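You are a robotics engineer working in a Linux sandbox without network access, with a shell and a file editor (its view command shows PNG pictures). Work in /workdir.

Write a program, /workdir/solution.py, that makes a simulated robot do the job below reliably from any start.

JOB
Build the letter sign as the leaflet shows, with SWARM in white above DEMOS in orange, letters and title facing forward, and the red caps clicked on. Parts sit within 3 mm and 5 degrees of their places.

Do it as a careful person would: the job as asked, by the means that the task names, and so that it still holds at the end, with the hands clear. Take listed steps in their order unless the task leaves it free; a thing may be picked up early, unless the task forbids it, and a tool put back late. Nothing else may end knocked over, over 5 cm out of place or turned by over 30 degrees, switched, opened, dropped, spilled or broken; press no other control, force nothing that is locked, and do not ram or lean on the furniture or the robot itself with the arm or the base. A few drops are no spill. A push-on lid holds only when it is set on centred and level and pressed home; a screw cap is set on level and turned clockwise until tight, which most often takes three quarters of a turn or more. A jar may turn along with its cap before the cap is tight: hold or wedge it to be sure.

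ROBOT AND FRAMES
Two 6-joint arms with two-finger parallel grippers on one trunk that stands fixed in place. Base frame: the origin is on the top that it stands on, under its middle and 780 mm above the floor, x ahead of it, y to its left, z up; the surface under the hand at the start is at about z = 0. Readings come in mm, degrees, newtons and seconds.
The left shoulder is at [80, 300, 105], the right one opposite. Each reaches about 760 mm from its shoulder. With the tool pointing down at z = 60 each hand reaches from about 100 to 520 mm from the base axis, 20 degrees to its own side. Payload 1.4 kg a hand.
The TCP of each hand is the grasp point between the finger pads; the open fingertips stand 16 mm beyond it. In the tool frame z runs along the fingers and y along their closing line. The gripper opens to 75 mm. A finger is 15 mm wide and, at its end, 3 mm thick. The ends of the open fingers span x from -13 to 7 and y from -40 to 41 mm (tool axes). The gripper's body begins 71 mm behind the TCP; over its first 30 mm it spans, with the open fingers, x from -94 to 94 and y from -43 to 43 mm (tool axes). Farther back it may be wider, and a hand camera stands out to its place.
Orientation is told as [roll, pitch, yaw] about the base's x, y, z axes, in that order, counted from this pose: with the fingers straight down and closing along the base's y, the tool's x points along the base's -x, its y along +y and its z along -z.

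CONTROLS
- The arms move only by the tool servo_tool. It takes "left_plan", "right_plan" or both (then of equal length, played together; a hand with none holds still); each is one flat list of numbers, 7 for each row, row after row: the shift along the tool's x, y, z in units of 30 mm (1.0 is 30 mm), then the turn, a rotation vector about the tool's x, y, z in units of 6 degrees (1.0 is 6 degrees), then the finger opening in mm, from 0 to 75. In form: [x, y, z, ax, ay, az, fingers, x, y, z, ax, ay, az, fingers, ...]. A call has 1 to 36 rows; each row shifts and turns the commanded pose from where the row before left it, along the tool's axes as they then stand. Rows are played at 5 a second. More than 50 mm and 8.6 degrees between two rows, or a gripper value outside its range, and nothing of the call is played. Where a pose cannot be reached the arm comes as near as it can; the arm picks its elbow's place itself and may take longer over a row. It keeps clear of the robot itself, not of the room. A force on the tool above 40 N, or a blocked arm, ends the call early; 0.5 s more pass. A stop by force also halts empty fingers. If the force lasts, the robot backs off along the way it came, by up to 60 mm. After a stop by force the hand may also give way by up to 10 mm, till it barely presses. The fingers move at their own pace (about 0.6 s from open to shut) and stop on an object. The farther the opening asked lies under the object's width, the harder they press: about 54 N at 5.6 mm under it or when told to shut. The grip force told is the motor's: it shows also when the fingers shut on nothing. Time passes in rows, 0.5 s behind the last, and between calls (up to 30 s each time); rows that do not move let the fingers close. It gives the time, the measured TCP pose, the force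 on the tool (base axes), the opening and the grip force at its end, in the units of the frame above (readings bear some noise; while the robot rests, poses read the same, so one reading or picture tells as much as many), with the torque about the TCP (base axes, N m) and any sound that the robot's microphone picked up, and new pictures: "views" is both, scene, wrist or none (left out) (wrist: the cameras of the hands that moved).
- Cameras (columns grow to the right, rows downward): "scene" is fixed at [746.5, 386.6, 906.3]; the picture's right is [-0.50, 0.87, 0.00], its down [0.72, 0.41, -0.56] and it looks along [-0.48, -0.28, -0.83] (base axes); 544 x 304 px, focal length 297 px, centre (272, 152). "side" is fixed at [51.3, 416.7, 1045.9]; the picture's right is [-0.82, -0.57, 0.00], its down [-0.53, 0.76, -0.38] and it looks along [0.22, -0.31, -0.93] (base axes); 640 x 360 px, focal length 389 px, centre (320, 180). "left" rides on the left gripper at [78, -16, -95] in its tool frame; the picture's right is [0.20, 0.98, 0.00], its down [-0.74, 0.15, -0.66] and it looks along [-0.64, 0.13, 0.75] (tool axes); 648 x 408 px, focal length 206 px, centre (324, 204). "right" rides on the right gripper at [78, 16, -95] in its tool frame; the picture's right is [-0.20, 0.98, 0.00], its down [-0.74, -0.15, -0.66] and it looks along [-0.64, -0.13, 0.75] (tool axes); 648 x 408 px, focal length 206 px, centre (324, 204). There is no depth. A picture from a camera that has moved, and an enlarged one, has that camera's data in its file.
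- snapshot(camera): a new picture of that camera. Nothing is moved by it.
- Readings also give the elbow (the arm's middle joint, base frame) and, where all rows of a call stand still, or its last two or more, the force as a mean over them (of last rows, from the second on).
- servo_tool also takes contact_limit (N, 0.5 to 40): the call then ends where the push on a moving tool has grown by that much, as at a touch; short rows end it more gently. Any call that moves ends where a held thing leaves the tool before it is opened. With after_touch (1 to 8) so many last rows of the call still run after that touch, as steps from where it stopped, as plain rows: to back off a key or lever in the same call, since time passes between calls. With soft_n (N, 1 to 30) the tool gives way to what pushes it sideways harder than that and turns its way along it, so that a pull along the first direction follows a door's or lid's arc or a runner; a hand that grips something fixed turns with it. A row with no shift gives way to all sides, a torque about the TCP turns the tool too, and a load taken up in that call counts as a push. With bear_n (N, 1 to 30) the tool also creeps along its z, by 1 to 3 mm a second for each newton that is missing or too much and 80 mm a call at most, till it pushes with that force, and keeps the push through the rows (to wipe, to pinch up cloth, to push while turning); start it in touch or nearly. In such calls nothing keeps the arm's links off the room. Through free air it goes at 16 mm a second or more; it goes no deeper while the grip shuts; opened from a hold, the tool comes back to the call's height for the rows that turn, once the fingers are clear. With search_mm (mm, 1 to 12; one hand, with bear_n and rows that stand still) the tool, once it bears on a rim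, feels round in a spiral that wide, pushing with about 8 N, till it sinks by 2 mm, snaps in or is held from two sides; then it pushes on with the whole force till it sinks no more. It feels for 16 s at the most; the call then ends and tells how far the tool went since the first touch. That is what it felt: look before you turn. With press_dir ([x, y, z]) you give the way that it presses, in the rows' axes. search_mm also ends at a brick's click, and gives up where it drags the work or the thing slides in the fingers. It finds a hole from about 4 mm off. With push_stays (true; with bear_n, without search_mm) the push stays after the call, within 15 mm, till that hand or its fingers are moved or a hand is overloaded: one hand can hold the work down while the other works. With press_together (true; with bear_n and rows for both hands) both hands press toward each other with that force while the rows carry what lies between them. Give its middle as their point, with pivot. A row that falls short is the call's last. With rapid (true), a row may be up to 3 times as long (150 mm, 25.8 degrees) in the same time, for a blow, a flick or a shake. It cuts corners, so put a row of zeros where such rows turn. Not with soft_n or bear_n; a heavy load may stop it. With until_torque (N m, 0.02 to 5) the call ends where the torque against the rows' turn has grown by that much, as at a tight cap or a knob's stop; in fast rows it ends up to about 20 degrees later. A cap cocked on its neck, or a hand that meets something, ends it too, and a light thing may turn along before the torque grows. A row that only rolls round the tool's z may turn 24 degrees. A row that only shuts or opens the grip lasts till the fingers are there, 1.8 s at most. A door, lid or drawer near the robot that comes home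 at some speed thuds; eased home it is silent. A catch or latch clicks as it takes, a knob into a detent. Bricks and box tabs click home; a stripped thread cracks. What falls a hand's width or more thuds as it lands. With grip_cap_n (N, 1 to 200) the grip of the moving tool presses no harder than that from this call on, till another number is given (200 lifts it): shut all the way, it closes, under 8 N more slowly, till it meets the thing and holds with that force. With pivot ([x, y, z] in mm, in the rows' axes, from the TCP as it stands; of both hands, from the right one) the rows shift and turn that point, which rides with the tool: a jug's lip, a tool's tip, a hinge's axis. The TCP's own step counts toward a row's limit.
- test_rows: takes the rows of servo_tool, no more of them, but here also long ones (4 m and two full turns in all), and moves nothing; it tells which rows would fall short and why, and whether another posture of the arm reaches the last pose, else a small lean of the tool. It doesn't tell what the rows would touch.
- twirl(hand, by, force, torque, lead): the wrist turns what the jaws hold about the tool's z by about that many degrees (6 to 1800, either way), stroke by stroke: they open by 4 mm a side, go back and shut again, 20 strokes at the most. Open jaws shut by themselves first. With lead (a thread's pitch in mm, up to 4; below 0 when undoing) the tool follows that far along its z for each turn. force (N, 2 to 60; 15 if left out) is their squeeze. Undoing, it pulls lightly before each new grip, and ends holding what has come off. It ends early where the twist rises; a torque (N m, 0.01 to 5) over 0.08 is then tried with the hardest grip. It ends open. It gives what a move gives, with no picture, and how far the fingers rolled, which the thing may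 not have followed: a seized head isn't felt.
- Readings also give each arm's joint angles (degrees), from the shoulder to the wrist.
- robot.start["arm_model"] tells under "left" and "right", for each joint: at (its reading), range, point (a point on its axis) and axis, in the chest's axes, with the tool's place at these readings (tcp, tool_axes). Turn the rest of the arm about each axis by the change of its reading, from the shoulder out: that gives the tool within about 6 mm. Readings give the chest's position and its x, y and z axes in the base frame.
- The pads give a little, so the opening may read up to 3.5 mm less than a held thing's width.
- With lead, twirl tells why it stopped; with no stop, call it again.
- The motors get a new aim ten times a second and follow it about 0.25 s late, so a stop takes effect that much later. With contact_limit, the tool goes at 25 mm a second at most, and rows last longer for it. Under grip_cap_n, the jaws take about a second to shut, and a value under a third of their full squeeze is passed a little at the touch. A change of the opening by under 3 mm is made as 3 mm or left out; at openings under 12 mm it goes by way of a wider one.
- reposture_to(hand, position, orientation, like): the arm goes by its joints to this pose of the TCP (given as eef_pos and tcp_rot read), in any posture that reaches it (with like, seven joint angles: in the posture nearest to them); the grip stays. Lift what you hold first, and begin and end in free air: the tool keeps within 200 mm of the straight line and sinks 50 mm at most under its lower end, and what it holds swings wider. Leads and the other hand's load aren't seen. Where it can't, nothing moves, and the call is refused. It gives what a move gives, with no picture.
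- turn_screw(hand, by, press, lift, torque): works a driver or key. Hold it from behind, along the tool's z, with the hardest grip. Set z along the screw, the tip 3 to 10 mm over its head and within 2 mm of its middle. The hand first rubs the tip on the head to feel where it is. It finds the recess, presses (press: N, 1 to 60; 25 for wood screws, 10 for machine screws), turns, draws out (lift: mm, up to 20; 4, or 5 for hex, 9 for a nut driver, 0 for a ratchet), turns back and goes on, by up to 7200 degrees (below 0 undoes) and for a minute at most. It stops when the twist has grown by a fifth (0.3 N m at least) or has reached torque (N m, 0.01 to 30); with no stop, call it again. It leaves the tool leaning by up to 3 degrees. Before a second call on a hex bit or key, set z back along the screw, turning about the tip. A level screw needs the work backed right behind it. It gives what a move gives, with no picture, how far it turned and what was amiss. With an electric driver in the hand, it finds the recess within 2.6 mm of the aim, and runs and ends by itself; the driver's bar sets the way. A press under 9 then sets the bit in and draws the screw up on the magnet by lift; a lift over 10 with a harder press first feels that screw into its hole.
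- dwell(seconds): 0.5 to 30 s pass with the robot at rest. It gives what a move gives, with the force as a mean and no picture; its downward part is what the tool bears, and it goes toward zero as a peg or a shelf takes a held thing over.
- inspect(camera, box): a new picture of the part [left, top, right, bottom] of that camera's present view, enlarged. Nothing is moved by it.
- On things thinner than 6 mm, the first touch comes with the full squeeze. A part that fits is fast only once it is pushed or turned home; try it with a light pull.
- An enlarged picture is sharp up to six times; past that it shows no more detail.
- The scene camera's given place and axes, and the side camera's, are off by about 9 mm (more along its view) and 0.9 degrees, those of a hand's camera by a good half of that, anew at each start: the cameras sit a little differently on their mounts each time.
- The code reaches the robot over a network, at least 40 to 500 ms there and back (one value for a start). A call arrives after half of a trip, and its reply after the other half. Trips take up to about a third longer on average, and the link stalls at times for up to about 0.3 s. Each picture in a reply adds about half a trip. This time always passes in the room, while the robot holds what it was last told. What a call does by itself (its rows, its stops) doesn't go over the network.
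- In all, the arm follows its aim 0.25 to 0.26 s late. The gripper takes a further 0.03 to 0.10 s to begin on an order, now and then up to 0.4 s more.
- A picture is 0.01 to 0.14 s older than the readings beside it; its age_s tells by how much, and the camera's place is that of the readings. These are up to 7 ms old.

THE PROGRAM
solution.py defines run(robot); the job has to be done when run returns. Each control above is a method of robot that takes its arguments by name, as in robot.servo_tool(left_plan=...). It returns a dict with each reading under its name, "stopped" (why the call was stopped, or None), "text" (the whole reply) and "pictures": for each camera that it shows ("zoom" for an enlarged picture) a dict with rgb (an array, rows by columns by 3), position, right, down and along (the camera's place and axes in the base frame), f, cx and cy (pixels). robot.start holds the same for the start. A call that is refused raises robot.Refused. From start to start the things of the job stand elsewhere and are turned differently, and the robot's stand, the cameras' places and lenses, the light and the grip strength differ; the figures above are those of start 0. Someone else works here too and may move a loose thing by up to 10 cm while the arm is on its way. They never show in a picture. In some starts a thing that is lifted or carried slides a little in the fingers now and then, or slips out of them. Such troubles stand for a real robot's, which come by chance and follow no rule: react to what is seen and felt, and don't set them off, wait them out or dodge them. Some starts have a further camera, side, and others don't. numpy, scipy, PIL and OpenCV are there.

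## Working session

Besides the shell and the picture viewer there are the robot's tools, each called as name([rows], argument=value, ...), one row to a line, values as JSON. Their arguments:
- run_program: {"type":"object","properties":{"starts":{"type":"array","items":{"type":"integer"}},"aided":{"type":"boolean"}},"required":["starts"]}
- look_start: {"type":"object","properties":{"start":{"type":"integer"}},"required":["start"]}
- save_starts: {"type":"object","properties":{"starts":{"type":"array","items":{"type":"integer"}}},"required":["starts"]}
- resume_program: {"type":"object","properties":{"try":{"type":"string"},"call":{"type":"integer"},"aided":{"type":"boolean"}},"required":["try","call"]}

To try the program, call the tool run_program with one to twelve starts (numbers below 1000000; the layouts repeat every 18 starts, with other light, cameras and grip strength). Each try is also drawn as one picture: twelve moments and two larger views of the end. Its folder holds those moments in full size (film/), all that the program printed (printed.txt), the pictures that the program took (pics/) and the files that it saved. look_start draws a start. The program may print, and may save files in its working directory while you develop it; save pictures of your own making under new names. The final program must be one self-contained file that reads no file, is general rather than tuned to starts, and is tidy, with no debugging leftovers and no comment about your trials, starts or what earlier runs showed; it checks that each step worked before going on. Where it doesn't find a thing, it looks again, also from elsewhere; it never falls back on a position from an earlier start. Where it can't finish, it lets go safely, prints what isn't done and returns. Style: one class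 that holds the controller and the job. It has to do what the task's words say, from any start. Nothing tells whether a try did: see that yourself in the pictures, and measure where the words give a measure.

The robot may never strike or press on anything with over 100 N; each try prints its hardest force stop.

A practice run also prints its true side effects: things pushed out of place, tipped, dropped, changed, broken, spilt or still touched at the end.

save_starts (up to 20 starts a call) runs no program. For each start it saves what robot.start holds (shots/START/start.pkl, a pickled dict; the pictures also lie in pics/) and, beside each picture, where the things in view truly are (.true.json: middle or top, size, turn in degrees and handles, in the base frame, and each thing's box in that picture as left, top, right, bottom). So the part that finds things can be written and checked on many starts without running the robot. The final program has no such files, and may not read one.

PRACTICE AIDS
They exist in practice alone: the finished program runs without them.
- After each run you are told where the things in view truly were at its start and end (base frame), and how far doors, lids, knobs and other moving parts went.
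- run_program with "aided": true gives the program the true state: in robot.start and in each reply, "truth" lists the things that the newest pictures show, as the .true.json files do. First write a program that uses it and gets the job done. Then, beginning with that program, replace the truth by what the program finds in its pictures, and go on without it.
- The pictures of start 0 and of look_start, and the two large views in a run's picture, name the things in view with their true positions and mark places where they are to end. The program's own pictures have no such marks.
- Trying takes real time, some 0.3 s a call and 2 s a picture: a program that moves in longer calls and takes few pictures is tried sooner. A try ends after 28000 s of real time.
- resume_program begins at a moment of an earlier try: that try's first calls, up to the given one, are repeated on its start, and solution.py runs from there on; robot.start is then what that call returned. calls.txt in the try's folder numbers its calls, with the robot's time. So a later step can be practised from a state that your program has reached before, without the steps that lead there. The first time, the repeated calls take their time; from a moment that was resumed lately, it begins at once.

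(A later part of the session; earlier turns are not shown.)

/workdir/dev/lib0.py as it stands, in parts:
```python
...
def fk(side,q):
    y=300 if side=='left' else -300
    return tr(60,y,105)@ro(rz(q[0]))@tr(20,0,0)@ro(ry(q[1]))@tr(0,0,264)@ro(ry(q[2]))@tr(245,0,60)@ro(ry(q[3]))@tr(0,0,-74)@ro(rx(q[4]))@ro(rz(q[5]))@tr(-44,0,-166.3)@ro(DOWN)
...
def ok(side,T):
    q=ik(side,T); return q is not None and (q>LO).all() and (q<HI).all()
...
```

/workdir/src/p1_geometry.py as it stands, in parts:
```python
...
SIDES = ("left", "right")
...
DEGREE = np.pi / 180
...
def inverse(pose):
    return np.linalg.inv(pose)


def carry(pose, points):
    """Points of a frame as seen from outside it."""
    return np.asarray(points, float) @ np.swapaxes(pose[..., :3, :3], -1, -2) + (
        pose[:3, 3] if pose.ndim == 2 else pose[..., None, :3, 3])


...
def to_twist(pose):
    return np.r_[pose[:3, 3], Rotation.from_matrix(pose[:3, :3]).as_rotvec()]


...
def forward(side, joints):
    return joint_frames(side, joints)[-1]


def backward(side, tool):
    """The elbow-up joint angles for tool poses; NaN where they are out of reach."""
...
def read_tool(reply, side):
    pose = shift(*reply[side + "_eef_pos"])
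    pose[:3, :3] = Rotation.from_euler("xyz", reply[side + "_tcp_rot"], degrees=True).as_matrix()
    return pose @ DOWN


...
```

View /workdir/start0/pics/000_side.png

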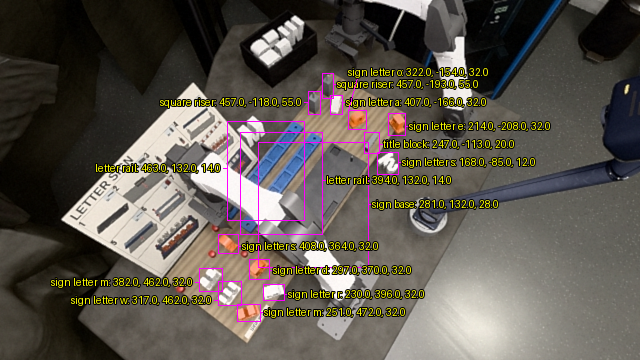

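View /workdir/start0/pics/000_left.png

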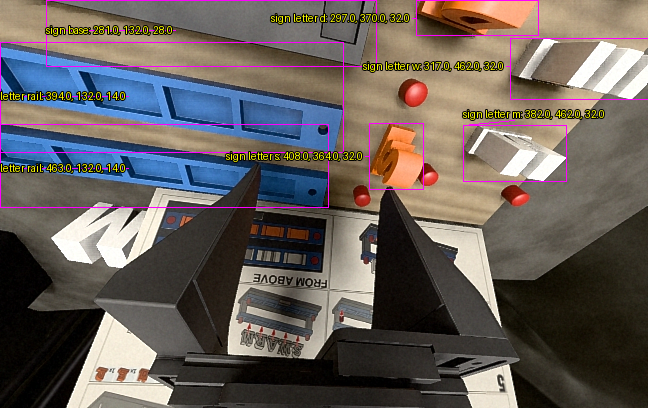

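```bash
cd /workdir/dev; cat > e6.py <<'EOF'

import pickle
SURVEY = {"left": [[70,15,-10,-10,-26,107],[51,-20,33,-16,-33,94],[14,18,-18,-9,28,112],[-43,-9,11,-11,7,56],[-73,-15,31,-11,43,-93],[-41,24,-27,-15,-10,-110],[-21,10,-8,-11,-10,-111],[46,-7,-2,-9,-4,-81]],
 "right": [[-35,-20,15,-10,15,76],[-5,5,-4,-11,18,109],[33,10,-10,-15,17,107],[59,18,-18,-8,1,104],[84,12,-2,-10,-35,100],[63,-6,20,-20,-31,109],[53,7,-10,-9,-2,-35],[20,-2,-2,-11,-1,26]]}
PARK={"left":np.array([50.,-10,0,-40,0,0]),"right":np.array([-50.,-10,0,-40,0,0])}
def slim(r): return {k:(v if k!='pictures' else {c:{a:b for a,b in p.items() if a!='rgb'} for c,p in v.items()}) for k,v in r.items()}
def run(robot):
    aim={s:read_tool(robot.start,s) for s in SIDES};log=[]
    def play(s,poses,**kw):
        rows=[]
        for p in poses:
            t=to_twist(inverse(aim[s])@p);aim[s]=p;rows.append([*(t[:3]/30),*(t[3:]/DEGREE/6),75])
        while rows:
            r=robot.servo_tool(**{s+'_plan':[float(x) for x in np.ravel(rows[:36])]},**(kw if len(rows)<=36 else {}));rows=rows[36:]
            if r['stopped'] or 'out of reach' in r['text'] or 'would meet' in r['text']: print(s,r['text'][:200])
        return r
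    def way(s,q):
        a=backward(s,aim[s])
        for n in range(1,200):
            T=forward(s,a+(q-a)*np.linspace(0,1,n+1)[:,None]);t=np.array([to_twist(inverse(x)@y) for x,y in zip(T,T[1:])])
            if np.linalg.norm(t[:,:3],axis=1).max()<48 and np.linalg.norm(t[:,3:],axis=1).max()<8.4*DEGREE: return list(T[1:])
    for s in SIDES:
        q=backward(s,aim[s]);q[1]-=20;play(s,way(s,q));play(s,way(s,PARK[s]))
    for s in SIDES:
        for q in SURVEY[s]:
            w=way(s,np.array(q,float));r=play(s,w+w[-1:]*2,views='wrist');log.append((s,slim(r)))
        play(s,way(s,PARK[s]))
    pickle.dump(log,open('log.pkl','wb'))
EOF
cat ../src/p1_geometry.py e6.py > ../solution.py
python3 - <<'EOF'
import sys;sys.path.insert(0,'/workdir/src');sys.path.insert(0,'/workdir/dev')
from p1_geometry import *
import lib0
rng=np.random.default_rng(0)
for s in SIDES:
    q=rng.uniform([-100,-45,-55,-100,-60,-112],[100,45,60,-8,60,112],(2000,6));T=forward(s,q)
    b=backward(s,T);ok=np.abs(b-q).max(1)<1e-6;print(ok.mean(),np.abs(lib0.fk(s,q[0])-T[0]).max(), q[~ok][:3],b[~ok][:3])
exec(open('/workdir/dev/e6.py').read())
for s in SIDES:
    Q=np.array([PARK[s]]+SURVEY[s]+[PARK[s]],float)
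    for a,b in zip(Q,Q[1:]):
        T=forward(s,a+(b-a)*np.linspace(0,1,30)[:,None]);B=carry(T,np.array([[0,40,16],[0,-40,16],[-94,60,-52],[-94,-60,-52],[95,20,-85],[95,-20,-85.]]))
        print(s,B[...,2].min().round(),(B[...,2]-(B[...,0]-440)*1.73).min().round(),end=' | ')
EOF
```

```text
0.939 1.1368683772161603e-13 [[ 27.39 -20.72 -50.29 -98.48  37.59  92.46]
 [-19.09 -27.13 -44.56 -46.61 -24.16  38.53]
 [-81.04 -44.56 -17.86  -8.85 -28.24  74.08]] [[-152.61  -11.    -46.57  227.05  -37.59  -87.54]
 [ 160.91  -10.79  -39.63  168.73   24.16 -141.47]
 [  98.96  -19.37  -13.71  104.35   28.24 -105.92]]
0.9405 5.684341886080802e-14 [[ 64.32 -29.26 -35.23 -70.27   2.09  70.5 ]
 [  9.2  -30.1  -36.56 -65.35 -36.28  32.57]
 [-53.75 -37.   -49.48 -65.42  38.14 -63.63]] [[-115.68  -16.94  -32.29  183.99   -2.09 -109.5 ]
 [-170.8   -15.12  -32.9   180.03   36.28 -147.43]
 [ 126.25    0.83  -37.74  188.8   -38.14  116.37]]
left 179.0 402.0 | left 153.0 373.0 | left 145.0 103.0 | left 155.0 103.0 | left 131.0 441.0 | left 152.0 173.0 | left 153.0 161.0 | left 153.0 164.0 | left 204.0 458.0 | right 172.0 455.0 | right 159.0 170.0 | right 159.0 162.0 | right 157.0 218.0 | right 157.0 359.0 | right 158.0 382.0 | right 149.0 377.0 | right 177.0 321.0 | right 183.0 305.0 | 
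```

run_program(starts=[0,1,2,3,4,5,6,7,8], aided=true)

```text
start 0: the program ran to its end; ended at 62 s after 22 calls; force stops 0; side effects: none; picture: runs/009_start0/film.png
truly, at the start (base frame, mm): sign base middle [281.0, 132.0, 28.0], turned -90.0 degrees; title block middle [247.0, -113.0, 20.0], turned -90.0 degrees; letter rail middle [394.0, 132.0, 14.0], turned -90.0 degrees; letter rail middle [463.0, 132.0, 14.0], turned -90.0 degrees; square riser middle [457.0, -118.0, 55.0], turned -90.0 degrees; square riser middle [457.0, -193.0, 55.0], turned -90.0 degrees; sign letter s middle [168.0, -85.0, 12.0], turned -111.0 degrees; sign letter w middle [317.0, 462.0, 32.0], turned -90.0 degrees; sign letter a middle [407.0, -166.0, 32.0], turned -72.0 degrees; sign letter r middle [230.0, 396.0, 32.0], turned -128.0 degrees; sign letter m middle [382.0, 462.0, 32.0], turned -90.0 degrees; sign letter d middle [297.0, 370.0, 32.0], turned -94.0 degrees; sign letter e middle [214.0, -208.0, 32.0], turned -26.0 degrees; sign letter m middle [251.0, 472.0, 32.0], turned 56.0 degrees; sign letter o middle [322.0, -154.0, 32.0], turned -113.0 degrees; sign letter s middle [408.0, 364.0, 32.0], turned -4.0 degrees
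truly, at the end (base frame, mm): sign base middle [281.0, 132.0, 28.0], turned -90.0 degrees; title block middle [247.0, -113.0, 20.0], turned -90.0 degrees; letter rail middle [394.0, 132.0, 14.0], turned -90.0 degrees; letter rail middle [463.0, 132.0, 14.0], turned -90.0 degrees; square riser middle [457.0, -118.0, 55.0], turned -90.0 degrees; square riser middle [457.0, -193.0, 55.0], turned -90.0 degrees; sign letter s middle [168.0, -85.0, 12.0], turned -111.0 degrees; sign letter w middle [317.0, 462.0, 32.0], turned -90.0 degrees; sign letter a middle [407.0, -166.0, 32.0], turned -72.0 degrees; sign letter r middle [230.0, 396.0, 32.0], turned -128.0 degrees; sign letter m middle [382.0, 462.0, 32.0], turned -90.0 degrees; sign letter d middle [297.0, 370.0, 32.0], turned -94.0 degrees; sign letter e middle [214.0, -208.0, 32.0], turned -26.0 degrees; sign letter m middle [251.0, 472.0, 32.0], turned 56.0 degrees; sign letter o middle [322.0, -154.0, 32.0], turned -113.0 degrees; sign letter s middle [408.0, 364.0, 32.0], turned -4.0 degrees

start 1: the program ran to its end; ended at 60 s after 22 calls; force stops 0; side effects: none; picture: runs/009_start1/film.png
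truly, at the start (base frame, mm): sign base middle [281.0, 182.0, 28.0], turned -90.0 degrees; title block middle [208.0, -53.0, 20.0], turned -162.0 degrees; letter rail middle [394.0, 182.0, 14.0], turned -90.0 degrees; letter rail middle [463.0, 182.0, 14.0], turned -90.0 degrees; square riser middle [457.0, -68.0, 55.0], turned -90.0 degrees; square riser middle [457.0, -143.0, 55.0], turned -90.0 degrees; sign letter s middle [291.0, -97.0, 32.0], turned 65.0 degrees; sign letter w middle [317.0, 512.0, 32.0], turned -90.0 degrees; sign letter a middle [419.0, -91.0, 32.0], turned -89.0 degrees; sign letter r middle [252.0, 427.0, 32.0], turned -90.0 degrees; sign letter m middle [396.0, 503.0, 32.0], turned -124.0 degrees; sign letter d middle [317.0, 427.0, 32.0], turned -90.0 degrees; sign letter e middle [215.0, -149.0, 32.0], turned 33.0 degrees; sign letter m middle [252.0, 512.0, 32.0], turned -90.0 degrees; sign letter o middle [373.0, -139.0, 32.0], turned -113.0 degrees; sign letter s middle [382.0, 427.0, 32.0], turned -90.0 degrees
truly, at the end (base frame, mm): sign base middle [281.0, 182.0, 28.0], turned -90.0 degrees; title block middle [208.0, -53.0, 20.0], turned -162.0 degrees; letter rail middle [394.0, 182.0, 14.0], turned -90.0 degrees; letter rail middle [463.0, 182.0, 14.0], turned -90.0 degrees; square riser middle [457.0, -68.0, 55.0], turned -90.0 degrees; square riser middle [457.0, -143.0, 55.0], turned -90.0 degrees; sign letter s middle [291.0, -97.0, 32.0], turned 65.0 degrees; sign letter w middle [317.0, 512.0, 32.0], turned -90.0 degrees; sign letter a middle [419.0, -91.0, 32.0], turned -89.0 degrees; sign letter r middle [252.0, 427.0, 32.0], turned -90.0 degrees; sign letter m middle [396.0, 503.0, 32.0], turned -124.0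 degrees; sign letter d middle [317.0, 427.0, 32.0], turned -90.0 degrees; sign letter e middle [215.0, -149.0, 32.0], turned 33.0 degrees; sign letter m middle [252.0, 512.0, 32.0], turned -90.0 degrees; sign letter o middle [373.0, -139.0, 32.0], turned -113.0 degrees; sign letter s middle [382.0, 427.0, 32.0], turned -90.0 degrees
right time: 7.0
left_eef_pos: [290.3, 573.6, 275.4]
left_tcp_rot: [0.8, -49.1, 48.8]
left_force: [0.5, -0.4, 0.6]
left_moment: [0.01, 0.0, 0.01]
left_opening: 75.0
left_finger_force: 0.0
left_joint angles: 
right time: 48.6
left_eef_pos: [291.3, 572.9, 274.0]
left_tcp_rot: [1.2, -48.4, 47.7]
left_force: [0.1, 0.2, 1.0]
left_moment: [0.01, 0.03, -0.01]
left_opening: 75.0
left_finger_force: 0.0
left_joint angles

start 2: the program ran to its end; ended at 63 s after 22 calls; force stops 0; side effects: none; picture: runs/009_start2/film.png
truly, at the start (base frame, mm): sign base middle [226.0, 71.0, 28.0], turned -108.0 degrees; title block middle [217.0, -163.0, 20.0], turned 116.0 degrees; letter rail middle [394.0, 82.0, 14.0], turned -90.0 degrees; letter rail middle [463.0, 82.0, 14.0], turned -90.0 degrees; square riser middle [457.0, -168.0, 55.0], turned -90.0 degrees; square riser middle [457.0, -243.0, 55.0], turned -90.0 degrees; sign letter s middle [312.0, -163.0, 32.0], turned -90.0 degrees; sign letter w middle [326.0, 395.0, 32.0], turned -1.0 degrees; sign letter a middle [373.0, -240.0, 32.0], turned 50.0 degrees; sign letter r middle [225.0, 315.0, 32.0], turned -157.0 degrees; sign letter m middle [382.0, 412.0, 32.0], turned -90.0 degrees; sign letter d middle [328.0, 315.0, 32.0], turned 103.0 degrees; sign letter e middle [388.0, -144.0, 32.0], turned -51.0 degrees; sign letter m middle [231.0, 378.0, 32.0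], turned -81.0 degrees; sign letter o middle [317.0, -248.0, 32.0], turned -90.0 degrees; sign letter s middle [421.0, 332.0, 32.0], turned -114.0 degrees
truly, at the end (base frame, mm): sign base middle [226.0, 71.0, 28.0], turned -108.0 degrees; title block middle [217.0, -163.0, 20.0], turned 116.0 degrees; letter rail middle [394.0, 82.0, 14.0], turned -90.0 degrees; letter rail middle [463.0, 82.0, 14.0], turned -90.0 degrees; square riser middle [457.0, -168.0, 55.0], turned -90.0 degrees; square riser middle [457.0, -243.0, 55.0], turned -90.0 degrees; sign letter s middle [312.0, -163.0, 32.0], turned -90.0 degrees; sign letter w middle [326.0, 395.0, 32.0], turned -1.0 degrees; sign letter a middle [373.0, -240.0, 32.0], turned 50.0 degrees; sign letter r middle [225.0, 315.0, 32.0], turned -157.0 degrees; sign letter m middle [382.0, 412.0, 32.0], turned -90.0 degrees; sign letter d middle [328.0, 315.0, 32.0], turned 103.0 degrees; sign letter e middle [388.0, -144.0, 32.0], turned -51.0 degrees; sign letter m middle [231.0, 378.0, 32.0], turned -81.0 degrees; sign letter o middle [317.0, -248.0, 32.0], turned -90.0 degrees; sign letter s middle [421.0, 332.0, 32.0], turned -114.0 degrees

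start 3: the program ran to its end; ended at 64 s after 22 calls; force stops 0; side effects: none; picture: runs/009_start3/film.png
truly, at the start (base frame, mm): sign base middle [281.0, 82.0, 28.0], turned -90.0 degrees; title block middle [214.0, -131.0, 20.0], turned 25.0 degrees; letter rail middle [394.0, 82.0, 14.0], turned -90.0 degrees; letter rail middle [463.0, 82.0, 14.0], turned -90.0 degrees; square riser middle [457.0, -168.0, 55.0], turned -90.0 degrees; square riser middle [457.0, -243.0, 55.0], turned -90.0 degrees; sign letter s middle [254.0, -193.0, 32.0], turned -170.0 degrees; sign letter w middle [317.0, 412.0, 32.0], turned -90.0 degrees; sign letter a middle [340.0, -218.0, 32.0], turned -134.0 degrees; sign letter r middle [252.0, 327.0, 32.0], turned -90.0 degrees; sign letter m middle [382.0, 412.0, 32.0], turned -90.0 degrees; sign letter d middle [317.0, 327.0, 32.0], turned -90.0 degrees; sign letter e middle [252.0, -253.0, 32.0], turned -90.0 degrees; sign letter m middle [217.0, 401.0, 32.0], turned -137.0 degrees; sign letter o middle [401.0, -245.0, 32.0], turned -97.0 degrees; sign letter s middle [382.0, 327.0, 32.0], turned -90.0 degrees
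truly, at the end (base frame, mm): sign base middle [281.0, 82.0, 28.0], turned -90.0 degrees; title block middle [214.0, -131.0, 20.0], turned 25.0 degrees; letter rail middle [394.0, 82.0, 14.0], turned -90.0 degrees; letter rail middle [463.0, 82.0, 14.0], turned -90.0 degrees; square riser middle [457.0, -168.0, 55.0], turned -90.0 degrees; square riser middle [457.0, -243.0, 55.0], turned -90.0 degrees; sign letter s middle [254.0, -193.0, 32.0], turned -170.0 degrees; sign letter w middle [317.0, 412.0, 32.0], turned -90.0 degrees; sign letter a middle [340.0, -218.0, 32.0], turned -134.0 degrees; sign letter r middle [252.0, 327.0, 32.0], turned -90.0 degrees; sign letter m middle [382.0, 412.0, 32.0], turned -90.0 degrees; sign letter d middle [317.0, 327.0, 32.0], turned -90.0 degrees; sign letter e middle [252.0, -253.0, 32.0], turned -90.0 degrees; sign letter m middle [217.0, 401.0, 32.0], turned -137.0 degrees; sign letter o middle [401.0, -245.0, 32.0], turned -97.0 degrees; sign letter s middle [382.0, 327.0, 32.0], turned -90.0 degrees

start 4: the program ran to its end; ended at 63 s after 22 calls; force stops 0; side effects: none; picture: runs/009_start4/film.png
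truly, at the start (base frame, mm): sign base middle [252.0, 154.0, 28.0], turned -96.0 degrees; title block middle [372.0, -177.0, 20.0], turned 178.0 degrees; letter rail middle [394.0, 132.0, 14.0], turned -90.0 degrees; letter rail middle [463.0, 132.0, 14.0], turned -90.0 degrees; square riser middle [457.0, -118.0, 55.0], turned -90.0 degrees; square riser middle [457.0, -193.0, 55.0], turned -90.0 degrees; sign letter s middle [297.0, -133.0, 32.0], turned -86.0 degrees; sign letter w middle [317.0, 462.0, 32.0], turned -90.0 degrees; sign letter a middle [382.0, -118.0, 32.0], turned -90.0 degrees; sign letter r middle [252.0, 377.0, 32.0], turned -90.0 degrees; sign letter m middle [383.0, 450.0, 32.0], turned -45.0 degrees; sign letter d middle [301.0, 381.0, 32.0], turned -72.0 degrees; sign letter e middle [231.0, -104.0, 32.0], turned 133.0 degrees; sign letter m middle [227.0, 463.0, 32.0], turned -157.0 degrees; sign letter o middle [317.0, -198.0, 32.0], turned -90.0 degrees; sign letter s middle [382.0, 377.0, 32.0], turned -90.0 degrees
truly, at the end (base frame, mm): sign base middle [252.0, 154.0, 28.0], turned -96.0 degrees; title block middle [372.0, -177.0, 20.0], turned 178.0 degrees; letter rail middle [394.0, 132.0, 14.0], turned -90.0 degrees; letter rail middle [463.0, 132.0, 14.0], turned -90.0 degrees; square riser middle [457.0, -118.0, 55.0], turned -90.0 degrees; square riser middle [457.0, -193.0, 55.0], turned -90.0 degrees; sign letter s middle [297.0, -133.0, 32.0], turned -86.0 degrees; sign letter w middle [317.0, 462.0, 32.0], turned -90.0 degrees; sign letter a middle [382.0, -118.0, 32.0], turned -90.0 degrees; sign letter r middle [252.0, 377.0, 32.0], turned -90.0 degrees; sign letter m middle [383.0, 450.0, 32.0], turned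 -45.0 degrees; sign letter d middle [301.0, 381.0, 32.0], turned -72.0 degrees; sign letter e middle [231.0, -104.0, 32.0], turned 133.0 degrees; sign letter m middle [227.0, 463.0, 32.0], turned -157.0 degrees; sign letter o middle [317.0, -198.0, 32.0], turned -90.0 degrees; sign letter s middle [382.0, 377.0, 32.0], turned -90.0 degrees

start 5: the program ran to its end; ended at 63 s after 22 calls; force stops 0; side effects: none; picture: runs/009_start5/film.png
truly, at the start (base frame, mm): sign base middle [221.0, 152.0, 28.0], turned -97.0 degrees; title block middle [190.0, -133.0, 20.0], turned -27.0 degrees; letter rail middle [339.0, 131.0, 14.0], turned -90.0 degrees; letter rail middle [408.0, 131.0, 14.0], turned -90.0 degrees; square riser middle [401.0, -119.0, 55.0], turned -90.0 degrees; square riser middle [400.0, -194.0, 55.0], turned -90.0 degrees; sign letter s middle [335.0, -176.0, 32.0], turned -99.0 degrees; sign letter w middle [265.0, 462.0, 32.0], turned -90.0 degrees; sign letter a middle [321.0, -89.0, 32.0], turned -23.0 degrees; sign letter r middle [199.0, 377.0, 32.0], turned -90.0 degrees; sign letter m middle [330.0, 462.0, 32.0], turned -90.0 degrees; sign letter d middle [146.0, 413.0, 30.0], turned -123.0 degrees; sign letter e middle [196.0, -76.0, 32.0], turned 9.0 degrees; sign letter m middle [278.0, 391.0, 32.0], turned -98.0 degrees; sign letter o middle [260.0, -198.0, 32.0], turned -90.0 degrees; sign letter s middle [352.0, 348.0, 32.0], turned -29.0 degrees
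truly, at the end (base frame, mm): sign base middle [221.0, 152.0, 28.0], turned -97.0 degrees; title block middle [190.0, -133.0, 20.0], turned -27.0 degrees; letter rail middle [339.0, 131.0, 14.0], turned -90.0 degrees; letter rail middle [408.0, 131.0, 14.0], turned -90.0 degrees; square riser middle [401.0, -119.0, 55.0], turned -90.0 degrees; square riser middle [400.0, -194.0, 55.0], turned -90.0 degrees; sign letter s middle [335.0, -176.0, 32.0], turned -99.0 degrees; sign letter w middle [265.0, 462.0, 32.0], turned -90.0 degrees; sign letter a middle [321.0, -89.0, 32.0], turned -23.0 degrees; sign letter r middle [199.0, 377.0, 32.0], turned -90.0 degrees; sign letter m middle [330.0, 462.0, 32.0], turned -90.0 degrees; sign letter d middle [146.0, 413.0, 30.0], turned -123.0 degrees; sign letter e middle [196.0, -76.0, 32.0], turned 9.0 degrees; sign letter m middle [278.0, 391.0, 32.0], turned -98.0 degrees; sign letter o middle [260.0, -198.0, 32.0], turned -90.0 degrees; sign letter s middle [352.0, 348.0, 32.0], turned -29.0 degrees

start 6: the program ran to its end; ended at 64 s after 22 calls; force stops 0; side effects: none; picture: runs/009_start6/film.png
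truly, at the start (base frame, mm): sign base middle [226.0, 9.0, 27.0], turned 95.0 degrees; title block middle [217.0, -259.0, 20.0], turned -16.0 degrees; letter rail middle [394.0, -18.0, 14.0], turned -90.0 degrees; letter rail middle [463.0, -18.0, 14.0], turned -90.0 degrees; square riser middle [457.0, -268.0, 55.0], turned -90.0 degrees; square riser middle [457.0, -343.0, 55.0], turned -90.0 degrees; sign letter s middle [312.0, -263.0, 32.0], turned -90.0 degrees; sign letter w middle [334.0, 306.0, 32.0], turned 75.0 degrees; sign letter a middle [371.0, -307.0, 32.0], turned -169.0 degrees; sign letter r middle [236.0, 252.0, 32.0], turned -28.0 degrees; sign letter m middle [382.0, 312.0, 32.0], turned -90.0 degrees; sign letter d middle [298.0, 231.0, 32.0], turned -86.0 degrees; sign letter e middle [203.0, -334.0, 30.0], turned -44.0 degrees; sign letter m middle [228.0, 315.0, 32.0], turned 77.0 degrees; sign letter o middle [284.0, -349.0, 32.0], turned -159.0 degrees; sign letter s middle [367.0, 211.0, 32.0], turned -34.0 degrees
truly, at the end (base frame, mm): sign base middle [226.0, 9.0, 27.0], turned 95.0 degrees; title block middle [217.0, -259.0, 20.0], turned -16.0 degrees; letter rail middle [394.0, -18.0, 14.0], turned -90.0 degrees; letter rail middle [463.0, -18.0, 14.0], turned -90.0 degrees; square riser middle [457.0, -268.0, 55.0], turned -90.0 degrees; square riser middle [457.0, -343.0, 55.0], turned -90.0 degrees; sign letter s middle [312.0, -263.0, 32.0], turned -90.0 degrees; sign letter w middle [334.0, 306.0, 32.0], turned 75.0 degrees; sign letter a middle [371.0, -307.0, 32.0], turned -169.0 degrees; sign letter r middle [236.0, 252.0, 32.0], turned -28.0 degrees; sign letter m middle [382.0, 312.0, 32.0], turned -90.0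 degrees; sign letter d middle [298.0, 231.0, 32.0], turned -86.0 degrees; sign letter e middle [203.0, -334.0, 30.0], turned -44.0 degrees; sign letter m middle [228.0, 315.0, 32.0], turned 77.0 degrees; sign letter o middle [284.0, -349.0, 32.0], turned -159.0 degrees; sign letter s middle [367.0, 211.0, 32.0], turned -34.0 degrees

start 7: the program ran to its end; ended at 60 s after 22 calls; force stops 0; side effects: none; picture: runs/009_start7/film.png
truly, at the start (base frame, mm): sign base middle [281.0, 82.0, 28.0], turned -90.0 degrees; title block middle [440.0, -204.0, 20.0], turned 7.0 degrees; letter rail middle [394.0, 82.0, 14.0], turned -90.0 degrees; letter rail middle [463.0, 82.0, 14.0], turned -90.0 degrees; square riser middle [457.0, -168.0, 55.0], turned -90.0 degrees; square riser middle [457.0, -243.0, 55.0], turned -90.0 degrees; sign letter s middle [367.0, -159.0, 32.0], turned -163.0 degrees; sign letter w middle [317.0, 412.0, 32.0], turned -90.0 degrees; sign letter a middle [309.0, -237.0, 32.0], turned 145.0 degrees; sign letter r middle [253.0, 313.0, 32.0], turned 32.0 degrees; sign letter m middle [375.0, 393.0, 32.0], turned -68.0 degrees; sign letter d middle [317.0, 327.0, 32.0], turned -90.0 degrees; sign letter e middle [232.0, -242.0, 32.0], turned 116.0 degrees; sign letter m middle [226.0, 377.0, 32.0], turned 35.0 degrees; sign letter o middle [390.0, -254.0, 32.0], turned 167.0 degrees; sign letter s middle [382.0, 327.0, 32.0], turned -90.0 degrees
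truly, at the end (base frame, mm): sign base middle [281.0, 82.0, 28.0], turned -90.0 degrees; title block middle [440.0, -204.0, 20.0], turned 7.0 degrees; letter rail middle [394.0, 82.0, 14.0], turned -90.0 degrees; letter rail middle [463.0, 82.0, 14.0], turned -90.0 degrees; square riser middle [457.0, -168.0, 55.0], turned -90.0 degrees; square riser middle [457.0, -243.0, 55.0], turned -90.0 degrees; sign letter s middle [367.0, -159.0, 32.0], turned -163.0 degrees; sign letter w middle [317.0, 412.0, 32.0], turned -90.0 degrees; sign letter a middle [309.0, -237.0, 32.0], turned 145.0 degrees; sign letter r middle [253.0, 313.0, 32.0], turned 32.0 degrees; sign letter m middle [375.0, 393.0, 32.0], turned -68.0 degrees; sign letter d middle [317.0, 327.0, 32.0], turned -90.0 degrees; sign letter e middle [232.0, -242.0, 32.0], turned 116.0 degrees; sign letter m middle [226.0, 377.0, 32.0], turned 35.0 degrees; sign letter o middle [390.0, -254.0, 32.0], turned 167.0 degrees; sign letter s middle [382.0, 327.0, 32.0], turned -90.0 degrees

start 8: the program ran to its end; ended at 69 s after 22 calls; force stops 0; side effects: none; picture: runs/009_start8/film.png
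truly, at the start (base frame, mm): sign base middle [275.0, -12.0, 28.0], turned -90.0 degrees; title block middle [386.0, -345.0, 20.0], turned -118.0 degrees; letter rail middle [388.0, -13.0, 14.0], turned -90.0 degrees; letter rail middle [457.0, -13.0, 14.0], turned -90.0 degrees; square riser middle [448.0, -263.0, 55.0], turned -90.0 degrees; square riser middle [448.0, -338.0, 55.0], turned -90.0 degrees; sign letter s middle [307.0, -225.0, 32.0], turned -4.0 degrees; sign letter w middle [286.0, 301.0, 32.0], turned 10.0 degrees; sign letter a middle [456.0, -220.0, 32.0], turned 172.0 degrees; sign letter r middle [248.0, 233.0, 32.0], turned -90.0 degrees; sign letter m middle [393.0, 304.0, 32.0], turned 138.0 degrees; sign letter d middle [313.0, 233.0, 32.0], turned -90.0 degrees; sign letter e middle [260.0, -338.0, 32.0], turned 111.0 degrees; sign letter m middle [227.0, 316.0, 32.0], turned 108.0 degrees; sign letter o middle [289.0, -282.0, 32.0], turned 174.0 degrees; sign letter s middle [378.0, 232.0, 32.0], turned -90.0 degrees
truly, at the end (base frame, mm): sign base middle [275.0, -12.0, 28.0], turned -90.0 degrees; title block middle [386.0, -345.0, 20.0], turned -118.0 degrees; letter rail middle [388.0, -13.0, 14.0], turned -90.0 degrees; letter rail middle [457.0, -13.0, 14.0], turned -90.0 degrees; square riser middle [448.0, -263.0, 55.0], turned -90.0 degrees; square riser middle [448.0, -338.0, 55.0], turned -90.0 degrees; sign letter s middle [307.0, -225.0, 32.0], turned -4.0 degrees; sign letter w middle [286.0, 301.0, 32.0], turned 10.0 degrees; sign letter a middle [456.0, -220.0, 32.0], turned 172.0 degrees; sign letter r middle [248.0, 233.0, 32.0], turned -90.0 degrees; sign letter m middle [393.0, 304.0, 32.0], turned 138.0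 degrees; sign letter d middle [313.0, 233.0, 32.0], turned -90.0 degrees; sign letter e middle [260.0, -338.0, 32.0], turned 111.0 degrees; sign letter m middle [227.0, 316.0, 32.0], turned 108.0 degrees; sign letter o middle [289.0, -282.0, 32.0], turned 174.0 degrees; sign letter s middle [378.0, 232.0, 32.0], turned -90.0 degrees
```

run_program(starts=[9,10,11,12,13,14,15,16,17], aided=true)

```text
start 9: the program ran to its end; ended at 60 s after 22 calls; force stops 0; side effects: none; picture: runs/010_start9/film.png
truly, at the start (base frame, mm): sign base middle [208.0, 73.0, 26.0], turned 98.0 degrees; title block middle [385.0, -256.0, 20.0], turned -8.0 degrees; letter rail middle [394.0, 82.0, 14.0], turned -90.0 degrees; letter rail middle [463.0, 82.0, 14.0], turned -90.0 degrees; square riser middle [457.0, -168.0, 55.0], turned -90.0 degrees; square riser middle [457.0, -243.0, 55.0], turned -90.0 degrees; sign letter s middle [262.0, -247.0, 32.0], turned 64.0 degrees; sign letter w middle [254.0, 298.0, 32.0], turned -155.0 degrees; sign letter a middle [333.0, 34.0, 32.0], turned -121.0 degrees; sign letter r middle [251.0, 353.0, 32.0], turned 14.0 degrees; sign letter m middle [402.0, 412.0, 32.0], turned -61.0 degrees; sign letter d middle [317.0, 327.0, 32.0], turned -90.0 degrees; sign letter e middle [214.0, -215.0, 32.0], turned 88.0 degrees; sign letter m middle [344.0, 145.0, 32.0], turned 78.0 degrees; sign letter o middle [359.0, -151.0, 32.0], turned -42.0 degrees; sign letter s middle [382.0, 327.0, 32.0], turned -90.0 degrees
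truly, at the end (base frame, mm): sign base middle [208.0, 73.0, 26.0], turned 98.0 degrees; title block middle [385.0, -256.0, 20.0], turned -8.0 degrees; letter rail middle [394.0, 82.0, 14.0], turned -90.0 degrees; letter rail middle [463.0, 82.0, 14.0], turned -90.0 degrees; square riser middle [457.0, -168.0, 55.0], turned -90.0 degrees; square riser middle [457.0, -243.0, 55.0], turned -90.0 degrees; sign letter s middle [262.0, -247.0, 32.0], turned 64.0 degrees; sign letter w middle [254.0, 298.0, 32.0], turned -155.0 degrees; sign letter a middle [333.0, 34.0, 32.0], turned -121.0 degrees; sign letter r middle [251.0, 353.0, 32.0], turned 14.0 degrees; sign letter m middle [402.0, 412.0, 32.0], turned -61.0 degrees; sign letter d middle [317.0, 327.0, 32.0], turned -90.0 degrees; sign letter e middle [214.0, -215.0, 32.0], turned 88.0 degrees; sign letter m middle [344.0, 145.0, 32.0], turned 78.0 degrees; sign letter o middle [359.0, -151.0, 32.0], turned -42.0 degrees; sign letter s middle [382.0, 327.0, 32.0], turned -90.0 degrees

start 10: the program ran to its end; ended at 68 s after 22 calls; force stops 0; side effects: none; picture: runs/010_start10/film.png
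truly, at the start (base frame, mm): sign base middle [281.0, -18.0, 28.0], turned -90.0 degrees; title block middle [247.0, -263.0, 20.0], turned -90.0 degrees; letter rail middle [394.0, -18.0, 14.0], turned -90.0 degrees; letter rail middle [463.0, -18.0, 14.0], turned -90.0 degrees; square riser middle [457.0, -268.0, 55.0], turned -90.0 degrees; square riser middle [457.0, -343.0, 55.0], turned -90.0 degrees; sign letter s middle [330.0, -246.0, 32.0], turned 56.0 degrees; sign letter w middle [325.0, 245.0, 32.0], turned -78.0 degrees; sign letter a middle [396.0, -286.0, 32.0], turned 7.0 degrees; sign letter r middle [259.0, 245.0, 32.0], turned -131.0 degrees; sign letter m middle [382.0, 312.0, 32.0], turned -90.0 degrees; sign letter d middle [324.0, 193.0, 32.0], turned 179.0 degrees; sign letter e middle [201.0, -341.0, 30.0], turned -43.0 degrees; sign letter m middle [298.0, 311.0, 32.0], turned 133.0 degrees; sign letter o middle [317.0, -348.0, 32.0], turned -90.0 degrees; sign letter s middle [406.0, 247.0, 32.0], turned -87.0 degrees
truly, at the end (base frame, mm): sign base middle [281.0, -18.0, 28.0], turned -90.0 degrees; title block middle [247.0, -263.0, 20.0], turned -90.0 degrees; letter rail middle [394.0, -18.0, 14.0], turned -90.0 degrees; letter rail middle [463.0, -18.0, 14.0], turned -90.0 degrees; square riser middle [457.0, -268.0, 55.0], turned -90.0 degrees; square riser middle [457.0, -343.0, 55.0], turned -90.0 degrees; sign letter s middle [330.0, -246.0, 32.0], turned 56.0 degrees; sign letter w middle [325.0, 245.0, 32.0], turned -78.0 degrees; sign letter a middle [396.0, -286.0, 32.0], turned 7.0 degrees; sign letter r middle [259.0, 245.0, 32.0], turned -131.0 degrees; sign letter m middle [382.0, 312.0, 32.0], turned -90.0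 degrees; sign letter d middle [324.0, 193.0, 32.0], turned 179.0 degrees; sign letter e middle [201.0, -341.0, 30.0], turned -43.0 degrees; sign letter m middle [298.0, 311.0, 32.0], turned 133.0 degrees; sign letter o middle [317.0, -348.0, 32.0], turned -90.0 degrees; sign letter s middle [406.0, 247.0, 32.0], turned -87.0 degrees

start 11: the program ran to its end; ended at 61 s after 22 calls; force stops 0; side effects: none; picture: runs/010_start11/film.png
truly, at the start (base frame, mm): sign base middle [231.0, 32.0, 28.0], turned -90.0 degrees; title block middle [142.0, -260.0, 7.0], turned 91.0 degrees; letter rail middle [344.0, 32.0, 14.0], turned -90.0 degrees; letter rail middle [413.0, 32.0, 14.0], turned -90.0 degrees; square riser middle [407.0, -218.0, 55.0], turned -90.0 degrees; square riser middle [407.0, -293.0, 55.0], turned -90.0 degrees; sign letter s middle [280.0, -241.0, 32.0], turned -135.0 degrees; sign letter w middle [267.0, 362.0, 32.0], turned -90.0 degrees; sign letter a middle [332.0, -218.0, 32.0], turned -90.0 degrees; sign letter r middle [188.0, 292.0, 32.0], turned -1.0 degrees; sign letter m middle [332.0, 362.0, 32.0], turned -90.0 degrees; sign letter d middle [384.0, 299.0, 32.0], turned -117.0 degrees; sign letter e middle [199.0, -226.0, 32.0], turned -88.0 degrees; sign letter m middle [202.0, 362.0, 32.0], turned -90.0 degrees; sign letter o middle [342.0, -299.0, 32.0], turned -124.0 degrees; sign letter s middle [283.0, 271.0, 32.0], turned -147.0 degrees
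truly, at the end (base frame, mm): sign base middle [231.0, 32.0, 28.0], turned -90.0 degrees; title block middle [142.0, -260.0, 7.0], turned 91.0 degrees; letter rail middle [344.0, 32.0, 14.0], turned -90.0 degrees; letter rail middle [413.0, 32.0, 14.0], turned -90.0 degrees; square riser middle [407.0, -218.0, 55.0], turned -90.0 degrees; square riser middle [407.0, -293.0, 55.0], turned -90.0 degrees; sign letter s middle [280.0, -241.0, 32.0], turned -135.0 degrees; sign letter w middle [267.0, 362.0, 32.0], turned -90.0 degrees; sign letter a middle [332.0, -218.0, 32.0], turned -90.0 degrees; sign letter r middle [188.0, 292.0, 32.0], turned -1.0 degrees; sign letter m middle [332.0, 362.0, 32.0], turned -90.0 degrees; sign letter d middle [384.0, 299.0, 32.0], turned -117.0 degrees; sign letter e middle [199.0, -226.0, 32.0], turned -88.0 degrees; sign letter m middle [202.0, 362.0, 32.0], turned -90.0 degrees; sign letter o middle [342.0, -299.0, 32.0], turned -124.0 degrees; sign letter s middle [283.0, 271.0, 32.0], turned -147.0 degrees

start 12: the program ran to its end; ended at 66 s after 22 calls; force stops 0; side effects: none; picture: runs/010_start12/film.png
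truly, at the start (base frame, mm): sign base middle [281.0, -18.0, 28.0], turned -90.0 degrees; title block middle [229.0, -256.0, 20.0], turned -123.0 degrees; letter rail middle [394.0, -18.0, 14.0], turned -90.0 degrees; letter rail middle [457.0, -26.0, 14.0], turned 87.0 degrees; square riser middle [457.0, -268.0, 55.0], turned -90.0 degrees; square riser middle [457.0, -343.0, 55.0], turned -90.0 degrees; sign letter s middle [375.0, -335.0, 32.0], turned 89.0 degrees; sign letter w middle [317.0, 312.0, 32.0], turned -90.0 degrees; sign letter a middle [419.0, -289.0, 32.0], turned 90.0 degrees; sign letter r middle [167.0, 302.0, 12.0], turned -91.0 degrees; sign letter m middle [387.0, 238.0, 32.0], turned -8.0 degrees; sign letter d middle [317.0, 227.0, 32.0], turned -90.0 degrees; sign letter e middle [322.0, -244.0, 32.0], turned -18.0 degrees; sign letter m middle [252.0, 312.0, 32.0], turned -90.0 degrees; sign letter o middle [222.0, -345.0, 32.0], turned -156.0 degrees; sign letter s middle [277.0, 210.0, 32.0], turned -88.0 degrees
truly, at the end (base frame, mm): sign base middle [281.0, -18.0, 28.0], turned -90.0 degrees; title block middle [229.0, -256.0, 20.0], turned -123.0 degrees; letter rail middle [394.0, -18.0, 14.0], turned -90.0 degrees; letter rail middle [457.0, -26.0, 14.0], turned 87.0 degrees; square riser middle [457.0, -268.0, 55.0], turned -90.0 degrees; square riser middle [457.0, -343.0, 55.0], turned -90.0 degrees; sign letter s middle [375.0, -335.0, 32.0], turned 89.0 degrees; sign letter w middle [317.0, 312.0, 32.0], turned -90.0 degrees; sign letter a middle [419.0, -289.0, 32.0], turned 90.0 degrees; sign letter r middle [167.0, 302.0, 12.0], turned -91.0 degrees; sign letter m middle [387.0, 238.0, 32.0], turned -8.0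 degrees; sign letter d middle [317.0, 227.0, 32.0], turned -90.0 degrees; sign letter e middle [322.0, -244.0, 32.0], turned -18.0 degrees; sign letter m middle [252.0, 312.0, 32.0], turned -90.0 degrees; sign letter o middle [222.0, -345.0, 32.0], turned -156.0 degrees; sign letter s middle [277.0, 210.0, 32.0], turned -88.0 degrees

start 13: the program ran to its end; ended at 69 s after 22 calls; force stops 0; side effects: none; picture: runs/010_start13/film.png
truly, at the start (base frame, mm): sign base middle [281.0, -18.0, 28.0], turned -90.0 degrees; title block middle [314.0, -245.0, 20.0], turned -130.0 degrees; letter rail middle [394.0, -18.0, 14.0], turned -90.0 degrees; letter rail middle [463.0, -18.0, 14.0], turned -90.0 degrees; square riser middle [457.0, -268.0, 55.0], turned -90.0 degrees; square riser middle [457.0, -343.0, 55.0], turned -90.0 degrees; sign letter s middle [316.0, -317.0, 32.0], turned 93.0 degrees; sign letter w middle [464.0, 202.0, 32.0], turned 74.0 degrees; sign letter a middle [382.0, -268.0, 32.0], turned -90.0 degrees; sign letter r middle [215.0, 222.0, 32.0], turned 114.0 degrees; sign letter m middle [382.0, 312.0, 32.0], turned -90.0 degrees; sign letter d middle [317.0, 227.0, 32.0], turned -90.0 degrees; sign letter e middle [377.0, -350.0, 32.0], turned 122.0 degrees; sign letter m middle [292.0, 306.0, 32.0], turned -93.0 degrees; sign letter o middle [168.0, -266.0, 12.0], turned 98.0 degrees; sign letter s middle [380.0, 245.0, 32.0], turned 6.0 degrees
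truly, at the end (base frame, mm): sign base middle [281.0, -18.0, 28.0], turned -90.0 degrees; title block middle [314.0, -245.0, 20.0], turned -130.0 degrees; letter rail middle [394.0, -18.0, 14.0], turned -90.0 degrees; letter rail middle [463.0, -18.0, 14.0], turned -90.0 degrees; square riser middle [457.0, -268.0, 55.0], turned -90.0 degrees; square riser middle [457.0, -343.0, 55.0], turned -90.0 degrees; sign letter s middle [316.0, -317.0, 32.0], turned 93.0 degrees; sign letter w middle [464.0, 202.0, 32.0], turned 74.0 degrees; sign letter a middle [382.0, -268.0, 32.0], turned -90.0 degrees; sign letter r middle [215.0, 222.0, 32.0], turned 114.0 degrees; sign letter m middle [382.0, 312.0, 32.0], turned -90.0 degrees; sign letter d middle [317.0, 227.0, 32.0], turned -90.0 degrees; sign letter e middle [377.0, -350.0, 32.0], turned 122.0 degrees; sign letter m middle [292.0, 306.0, 32.0], turned -93.0 degrees; sign letter o middle [168.0, -266.0, 12.0], turned 98.0 degrees; sign letter s middle [380.0, 245.0, 32.0], turned 6.0 degrees

start 14: the program ran to its end; ended at 60 s after 22 calls; force stops 0; side effects: none; picture: runs/010_start14/film.png
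truly, at the start (base frame, mm): sign base middle [281.0, 82.0, 28.0], turned -90.0 degrees; title block middle [422.0, -143.0, 20.0], turned 89.0 degrees; letter rail middle [394.0, 82.0, 14.0], turned -90.0 degrees; letter rail middle [463.0, 82.0, 14.0], turned -90.0 degrees; square riser middle [457.0, -168.0, 55.0], turned -90.0 degrees; square riser middle [457.0, -243.0, 55.0], turned -90.0 degrees; sign letter s middle [355.0, -139.0, 32.0], turned 69.0 degrees; sign letter w middle [317.0, 412.0, 32.0], turned -90.0 degrees; sign letter a middle [369.0, -205.0, 32.0], turned 150.0 degrees; sign letter r middle [254.0, 347.0, 32.0], turned -165.0 degrees; sign letter m middle [376.0, 389.0, 32.0], turned 75.0 degrees; sign letter d middle [317.0, 327.0, 32.0], turned -90.0 degrees; sign letter e middle [247.0, -125.0, 32.0], turned 5.0 degrees; sign letter m middle [252.0, 412.0, 32.0], turned -90.0 degrees; sign letter o middle [249.0, -185.0, 32.0], turned 25.0 degrees; sign letter s middle [374.0, 317.0, 32.0], turned 155.0 degrees
truly, at the end (base frame, mm): sign base middle [281.0, 82.0, 28.0], turned -90.0 degrees; title block middle [422.0, -143.0, 20.0], turned 89.0 degrees; letter rail middle [394.0, 82.0, 14.0], turned -90.0 degrees; letter rail middle [463.0, 82.0, 14.0], turned -90.0 degrees; square riser middle [457.0, -168.0, 55.0], turned -90.0 degrees; square riser middle [457.0, -243.0, 55.0], turned -90.0 degrees; sign letter s middle [355.0, -139.0, 32.0], turned 69.0 degrees; sign letter w middle [317.0, 412.0, 32.0], turned -90.0 degrees; sign letter a middle [369.0, -205.0, 32.0], turned 150.0 degrees; sign letter r middle [254.0, 347.0, 32.0], turned -165.0 degrees; sign letter m middle [376.0, 389.0, 32.0], turned 75.0 degrees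; sign letter d middle [317.0, 327.0, 32.0], turned -90.0 degrees; sign letter e middle [247.0, -125.0, 32.0], turned 5.0 degrees; sign letter m middle [252.0, 412.0, 32.0], turned -90.0 degrees; sign letter o middle [249.0, -185.0, 32.0], turned 25.0 degrees; sign letter s middle [374.0, 317.0, 32.0], turned 155.0 degrees

start 15: the program ran to its end; ended at 61 s after 22 calls; force stops 0; side effects: none; picture: runs/010_start15/film.png
truly, at the start (base frame, mm): sign base middle [205.0, -16.0, 28.0], turned -107.0 degrees; title block middle [230.0, -281.0, 20.0], turned -68.0 degrees; letter rail middle [394.0, -18.0, 14.0], turned -90.0 degrees; letter rail middle [463.0, -18.0, 14.0], turned -90.0 degrees; square riser middle [457.0, -268.0, 55.0], turned -90.0 degrees; square riser middle [457.0, -343.0, 55.0], turned -90.0 degrees; sign letter s middle [320.0, -282.0, 32.0], turned 150.0 degrees; sign letter w middle [317.0, 312.0, 32.0], turned -90.0 degrees; sign letter a middle [398.0, -298.0, 32.0], turned -64.0 degrees; sign letter r middle [227.0, 230.0, 32.0], turned 26.0 degrees; sign letter m middle [382.0, 312.0, 32.0], turned -90.0 degrees; sign letter d middle [317.0, 227.0, 32.0], turned -90.0 degrees; sign letter e middle [252.0, -353.0, 32.0], turned -90.0 degrees; sign letter m middle [235.0, 298.0, 32.0], turned -91.0 degrees; sign letter o middle [317.0, -348.0, 32.0], turned -90.0 degrees; sign letter s middle [382.0, 227.0, 32.0], turned -90.0 degrees
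truly, at the end (base frame, mm): sign base middle [205.0, -16.0, 28.0], turned -107.0 degrees; title block middle [230.0, -281.0, 20.0], turned -68.0 degrees; letter rail middle [394.0, -18.0, 14.0], turned -90.0 degrees; letter rail middle [463.0, -18.0, 14.0], turned -90.0 degrees; square riser middle [457.0, -268.0, 55.0], turned -90.0 degrees; square riser middle [457.0, -343.0, 55.0], turned -90.0 degrees; sign letter s middle [320.0, -282.0, 32.0], turned 150.0 degrees; sign letter w middle [317.0, 312.0, 32.0], turned -90.0 degrees; sign letter a middle [398.0, -298.0, 32.0], turned -64.0 degrees; sign letter r middle [227.0, 230.0, 32.0], turned 26.0 degrees; sign letter m middle [382.0, 312.0, 32.0], turned -90.0 degrees; sign letter d middle [317.0, 227.0, 32.0], turned -90.0 degrees; sign letter e middle [252.0, -353.0, 32.0], turned -90.0 degrees; sign letter m middle [235.0, 298.0, 32.0], turned -91.0 degrees; sign letter o middle [317.0, -348.0, 32.0], turned -90.0 degrees; sign letter s middle [382.0, 227.0, 32.0], turned -90.0 degrees

start 16: the program ran to its end; ended at 61 s after 22 calls; force stops 0; side effects: none; picture: runs/010_start16/film.png
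truly, at the start (base frame, mm): sign base middle [281.0, 182.0, 28.0], turned -90.0 degrees; title block middle [224.0, -34.0, 20.0], turned 177.0 degrees; letter rail middle [383.0, 212.0, 14.0], turned 89.0 degrees; letter rail middle [447.0, 164.0, 14.0], turned 89.0 degrees; square riser middle [457.0, -68.0, 55.0], turned -90.0 degrees; square riser middle [457.0, -143.0, 55.0], turned -90.0 degrees; sign letter s middle [312.0, -63.0, 32.0], turned -90.0 degrees; sign letter w middle [337.0, 513.0, 32.0], turned -74.0 degrees; sign letter a middle [372.0, -95.0, 32.0], turned -15.0 degrees; sign letter r middle [254.0, 406.0, 32.0], turned 166.0 degrees; sign letter m middle [382.0, 512.0, 32.0], turned -90.0 degrees; sign letter d middle [317.0, 427.0, 32.0], turned -90.0 degrees; sign letter e middle [346.0, -153.0, 32.0], turned -78.0 degrees; sign letter m middle [224.0, 495.0, 32.0], turned 140.0 degrees; sign letter o middle [255.0, -96.0, 32.0], turned 6.0 degrees; sign letter s middle [382.0, 427.0, 32.0], turned -90.0 degrees
truly, at the end (base frame, mm): sign base middle [281.0, 182.0, 28.0], turned -90.0 degrees; title block middle [224.0, -34.0, 20.0], turned 177.0 degrees; letter rail middle [383.0, 212.0, 14.0], turned 89.0 degrees; letter rail middle [447.0, 164.0, 14.0], turned 89.0 degrees; square riser middle [457.0, -68.0, 55.0], turned -90.0 degrees; square riser middle [457.0, -143.0, 55.0], turned -90.0 degrees; sign letter s middle [312.0, -63.0, 32.0], turned -90.0 degrees; sign letter w middle [337.0, 513.0, 32.0], turned -74.0 degrees; sign letter a middle [372.0, -95.0, 32.0], turned -15.0 degrees; sign letter r middle [254.0, 406.0, 32.0], turned 166.0 degrees; sign letter m middle [382.0, 512.0, 32.0], turned -90.0 degrees;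 sign letter d middle [317.0, 427.0, 32.0], turned -90.0 degrees; sign letter e middle [346.0, -153.0, 32.0], turned -78.0 degrees; sign letter m middle [224.0, 495.0, 32.0], turned 140.0 degrees; sign letter o middle [255.0, -96.0, 32.0], turned 6.0 degrees; sign letter s middle [382.0, 427.0, 32.0], turned -90.0 degrees

start 17: the program ran to its end; ended at 74 s after 22 calls; force stops 0; side effects: none; picture: runs/010_start17/film.png
truly, at the start (base frame, mm): sign base middle [281.0, 32.0, 28.0], turned -90.0 degrees; title block middle [243.0, -238.0, 20.0], turned -39.0 degrees; letter rail middle [394.0, 32.0, 14.0], turned -90.0 degrees; letter rail middle [463.0, 32.0, 14.0], turned -90.0 degrees; square riser middle [457.0, -218.0, 55.0], turned -90.0 degrees; square riser middle [457.0, -293.0, 55.0], turned -90.0 degrees; sign letter s middle [338.0, -216.0, 32.0], turned 176.0 degrees; sign letter w middle [317.0, 362.0, 32.0], turned -90.0 degrees; sign letter a middle [433.0, -177.0, 32.0], turned -2.0 degrees; sign letter r middle [254.0, 253.0, 32.0], turned -6.0 degrees; sign letter m middle [382.0, 362.0, 32.0], turned -90.0 degrees; sign letter d middle [317.0, 277.0, 32.0], turned -90.0 degrees; sign letter e middle [252.0, -303.0, 32.0], turned -90.0 degrees; sign letter m middle [202.0, 361.0, 30.0], turned 13.0 degrees; sign letter o middle [317.0, -298.0, 32.0], turned -90.0 degrees; sign letter s middle [382.0, 277.0, 32.0], turned -90.0 degrees
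truly, at the end (base frame, mm): sign base middle [281.0, 32.0, 28.0], turned -90.0 degrees; title block middle [243.0, -238.0, 20.0], turned -39.0 degrees; letter rail middle [394.0, 32.0, 14.0], turned -90.0 degrees; letter rail middle [463.0, 32.0, 14.0], turned -90.0 degrees; square riser middle [457.0, -218.0, 55.0], turned -90.0 degrees; square riser middle [457.0, -293.0, 55.0], turned -90.0 degrees; sign letter s middle [338.0, -216.0, 32.0], turned 176.0 degrees; sign letter w middle [317.0, 362.0, 32.0], turned -90.0 degrees; sign letter a middle [433.0, -177.0, 32.0], turned -2.0 degrees; sign letter r middle [254.0, 253.0, 32.0], turned -6.0 degrees; sign letter m middle [382.0, 362.0, 32.0], turned -90.0 degrees; sign letter d middle [317.0, 277.0, 32.0], turned -90.0 degrees; sign letter e middle [252.0, -303.0, 32.0], turned -90.0 degrees; sign letter m middle [202.0, 361.0, 30.0], turned 13.0 degrees; sign letter o middle [317.0, -298.0, 32.0], turned -90.0 degrees; sign letter s middle [382.0, 277.0, 32.0], turned -90.0 degrees
```

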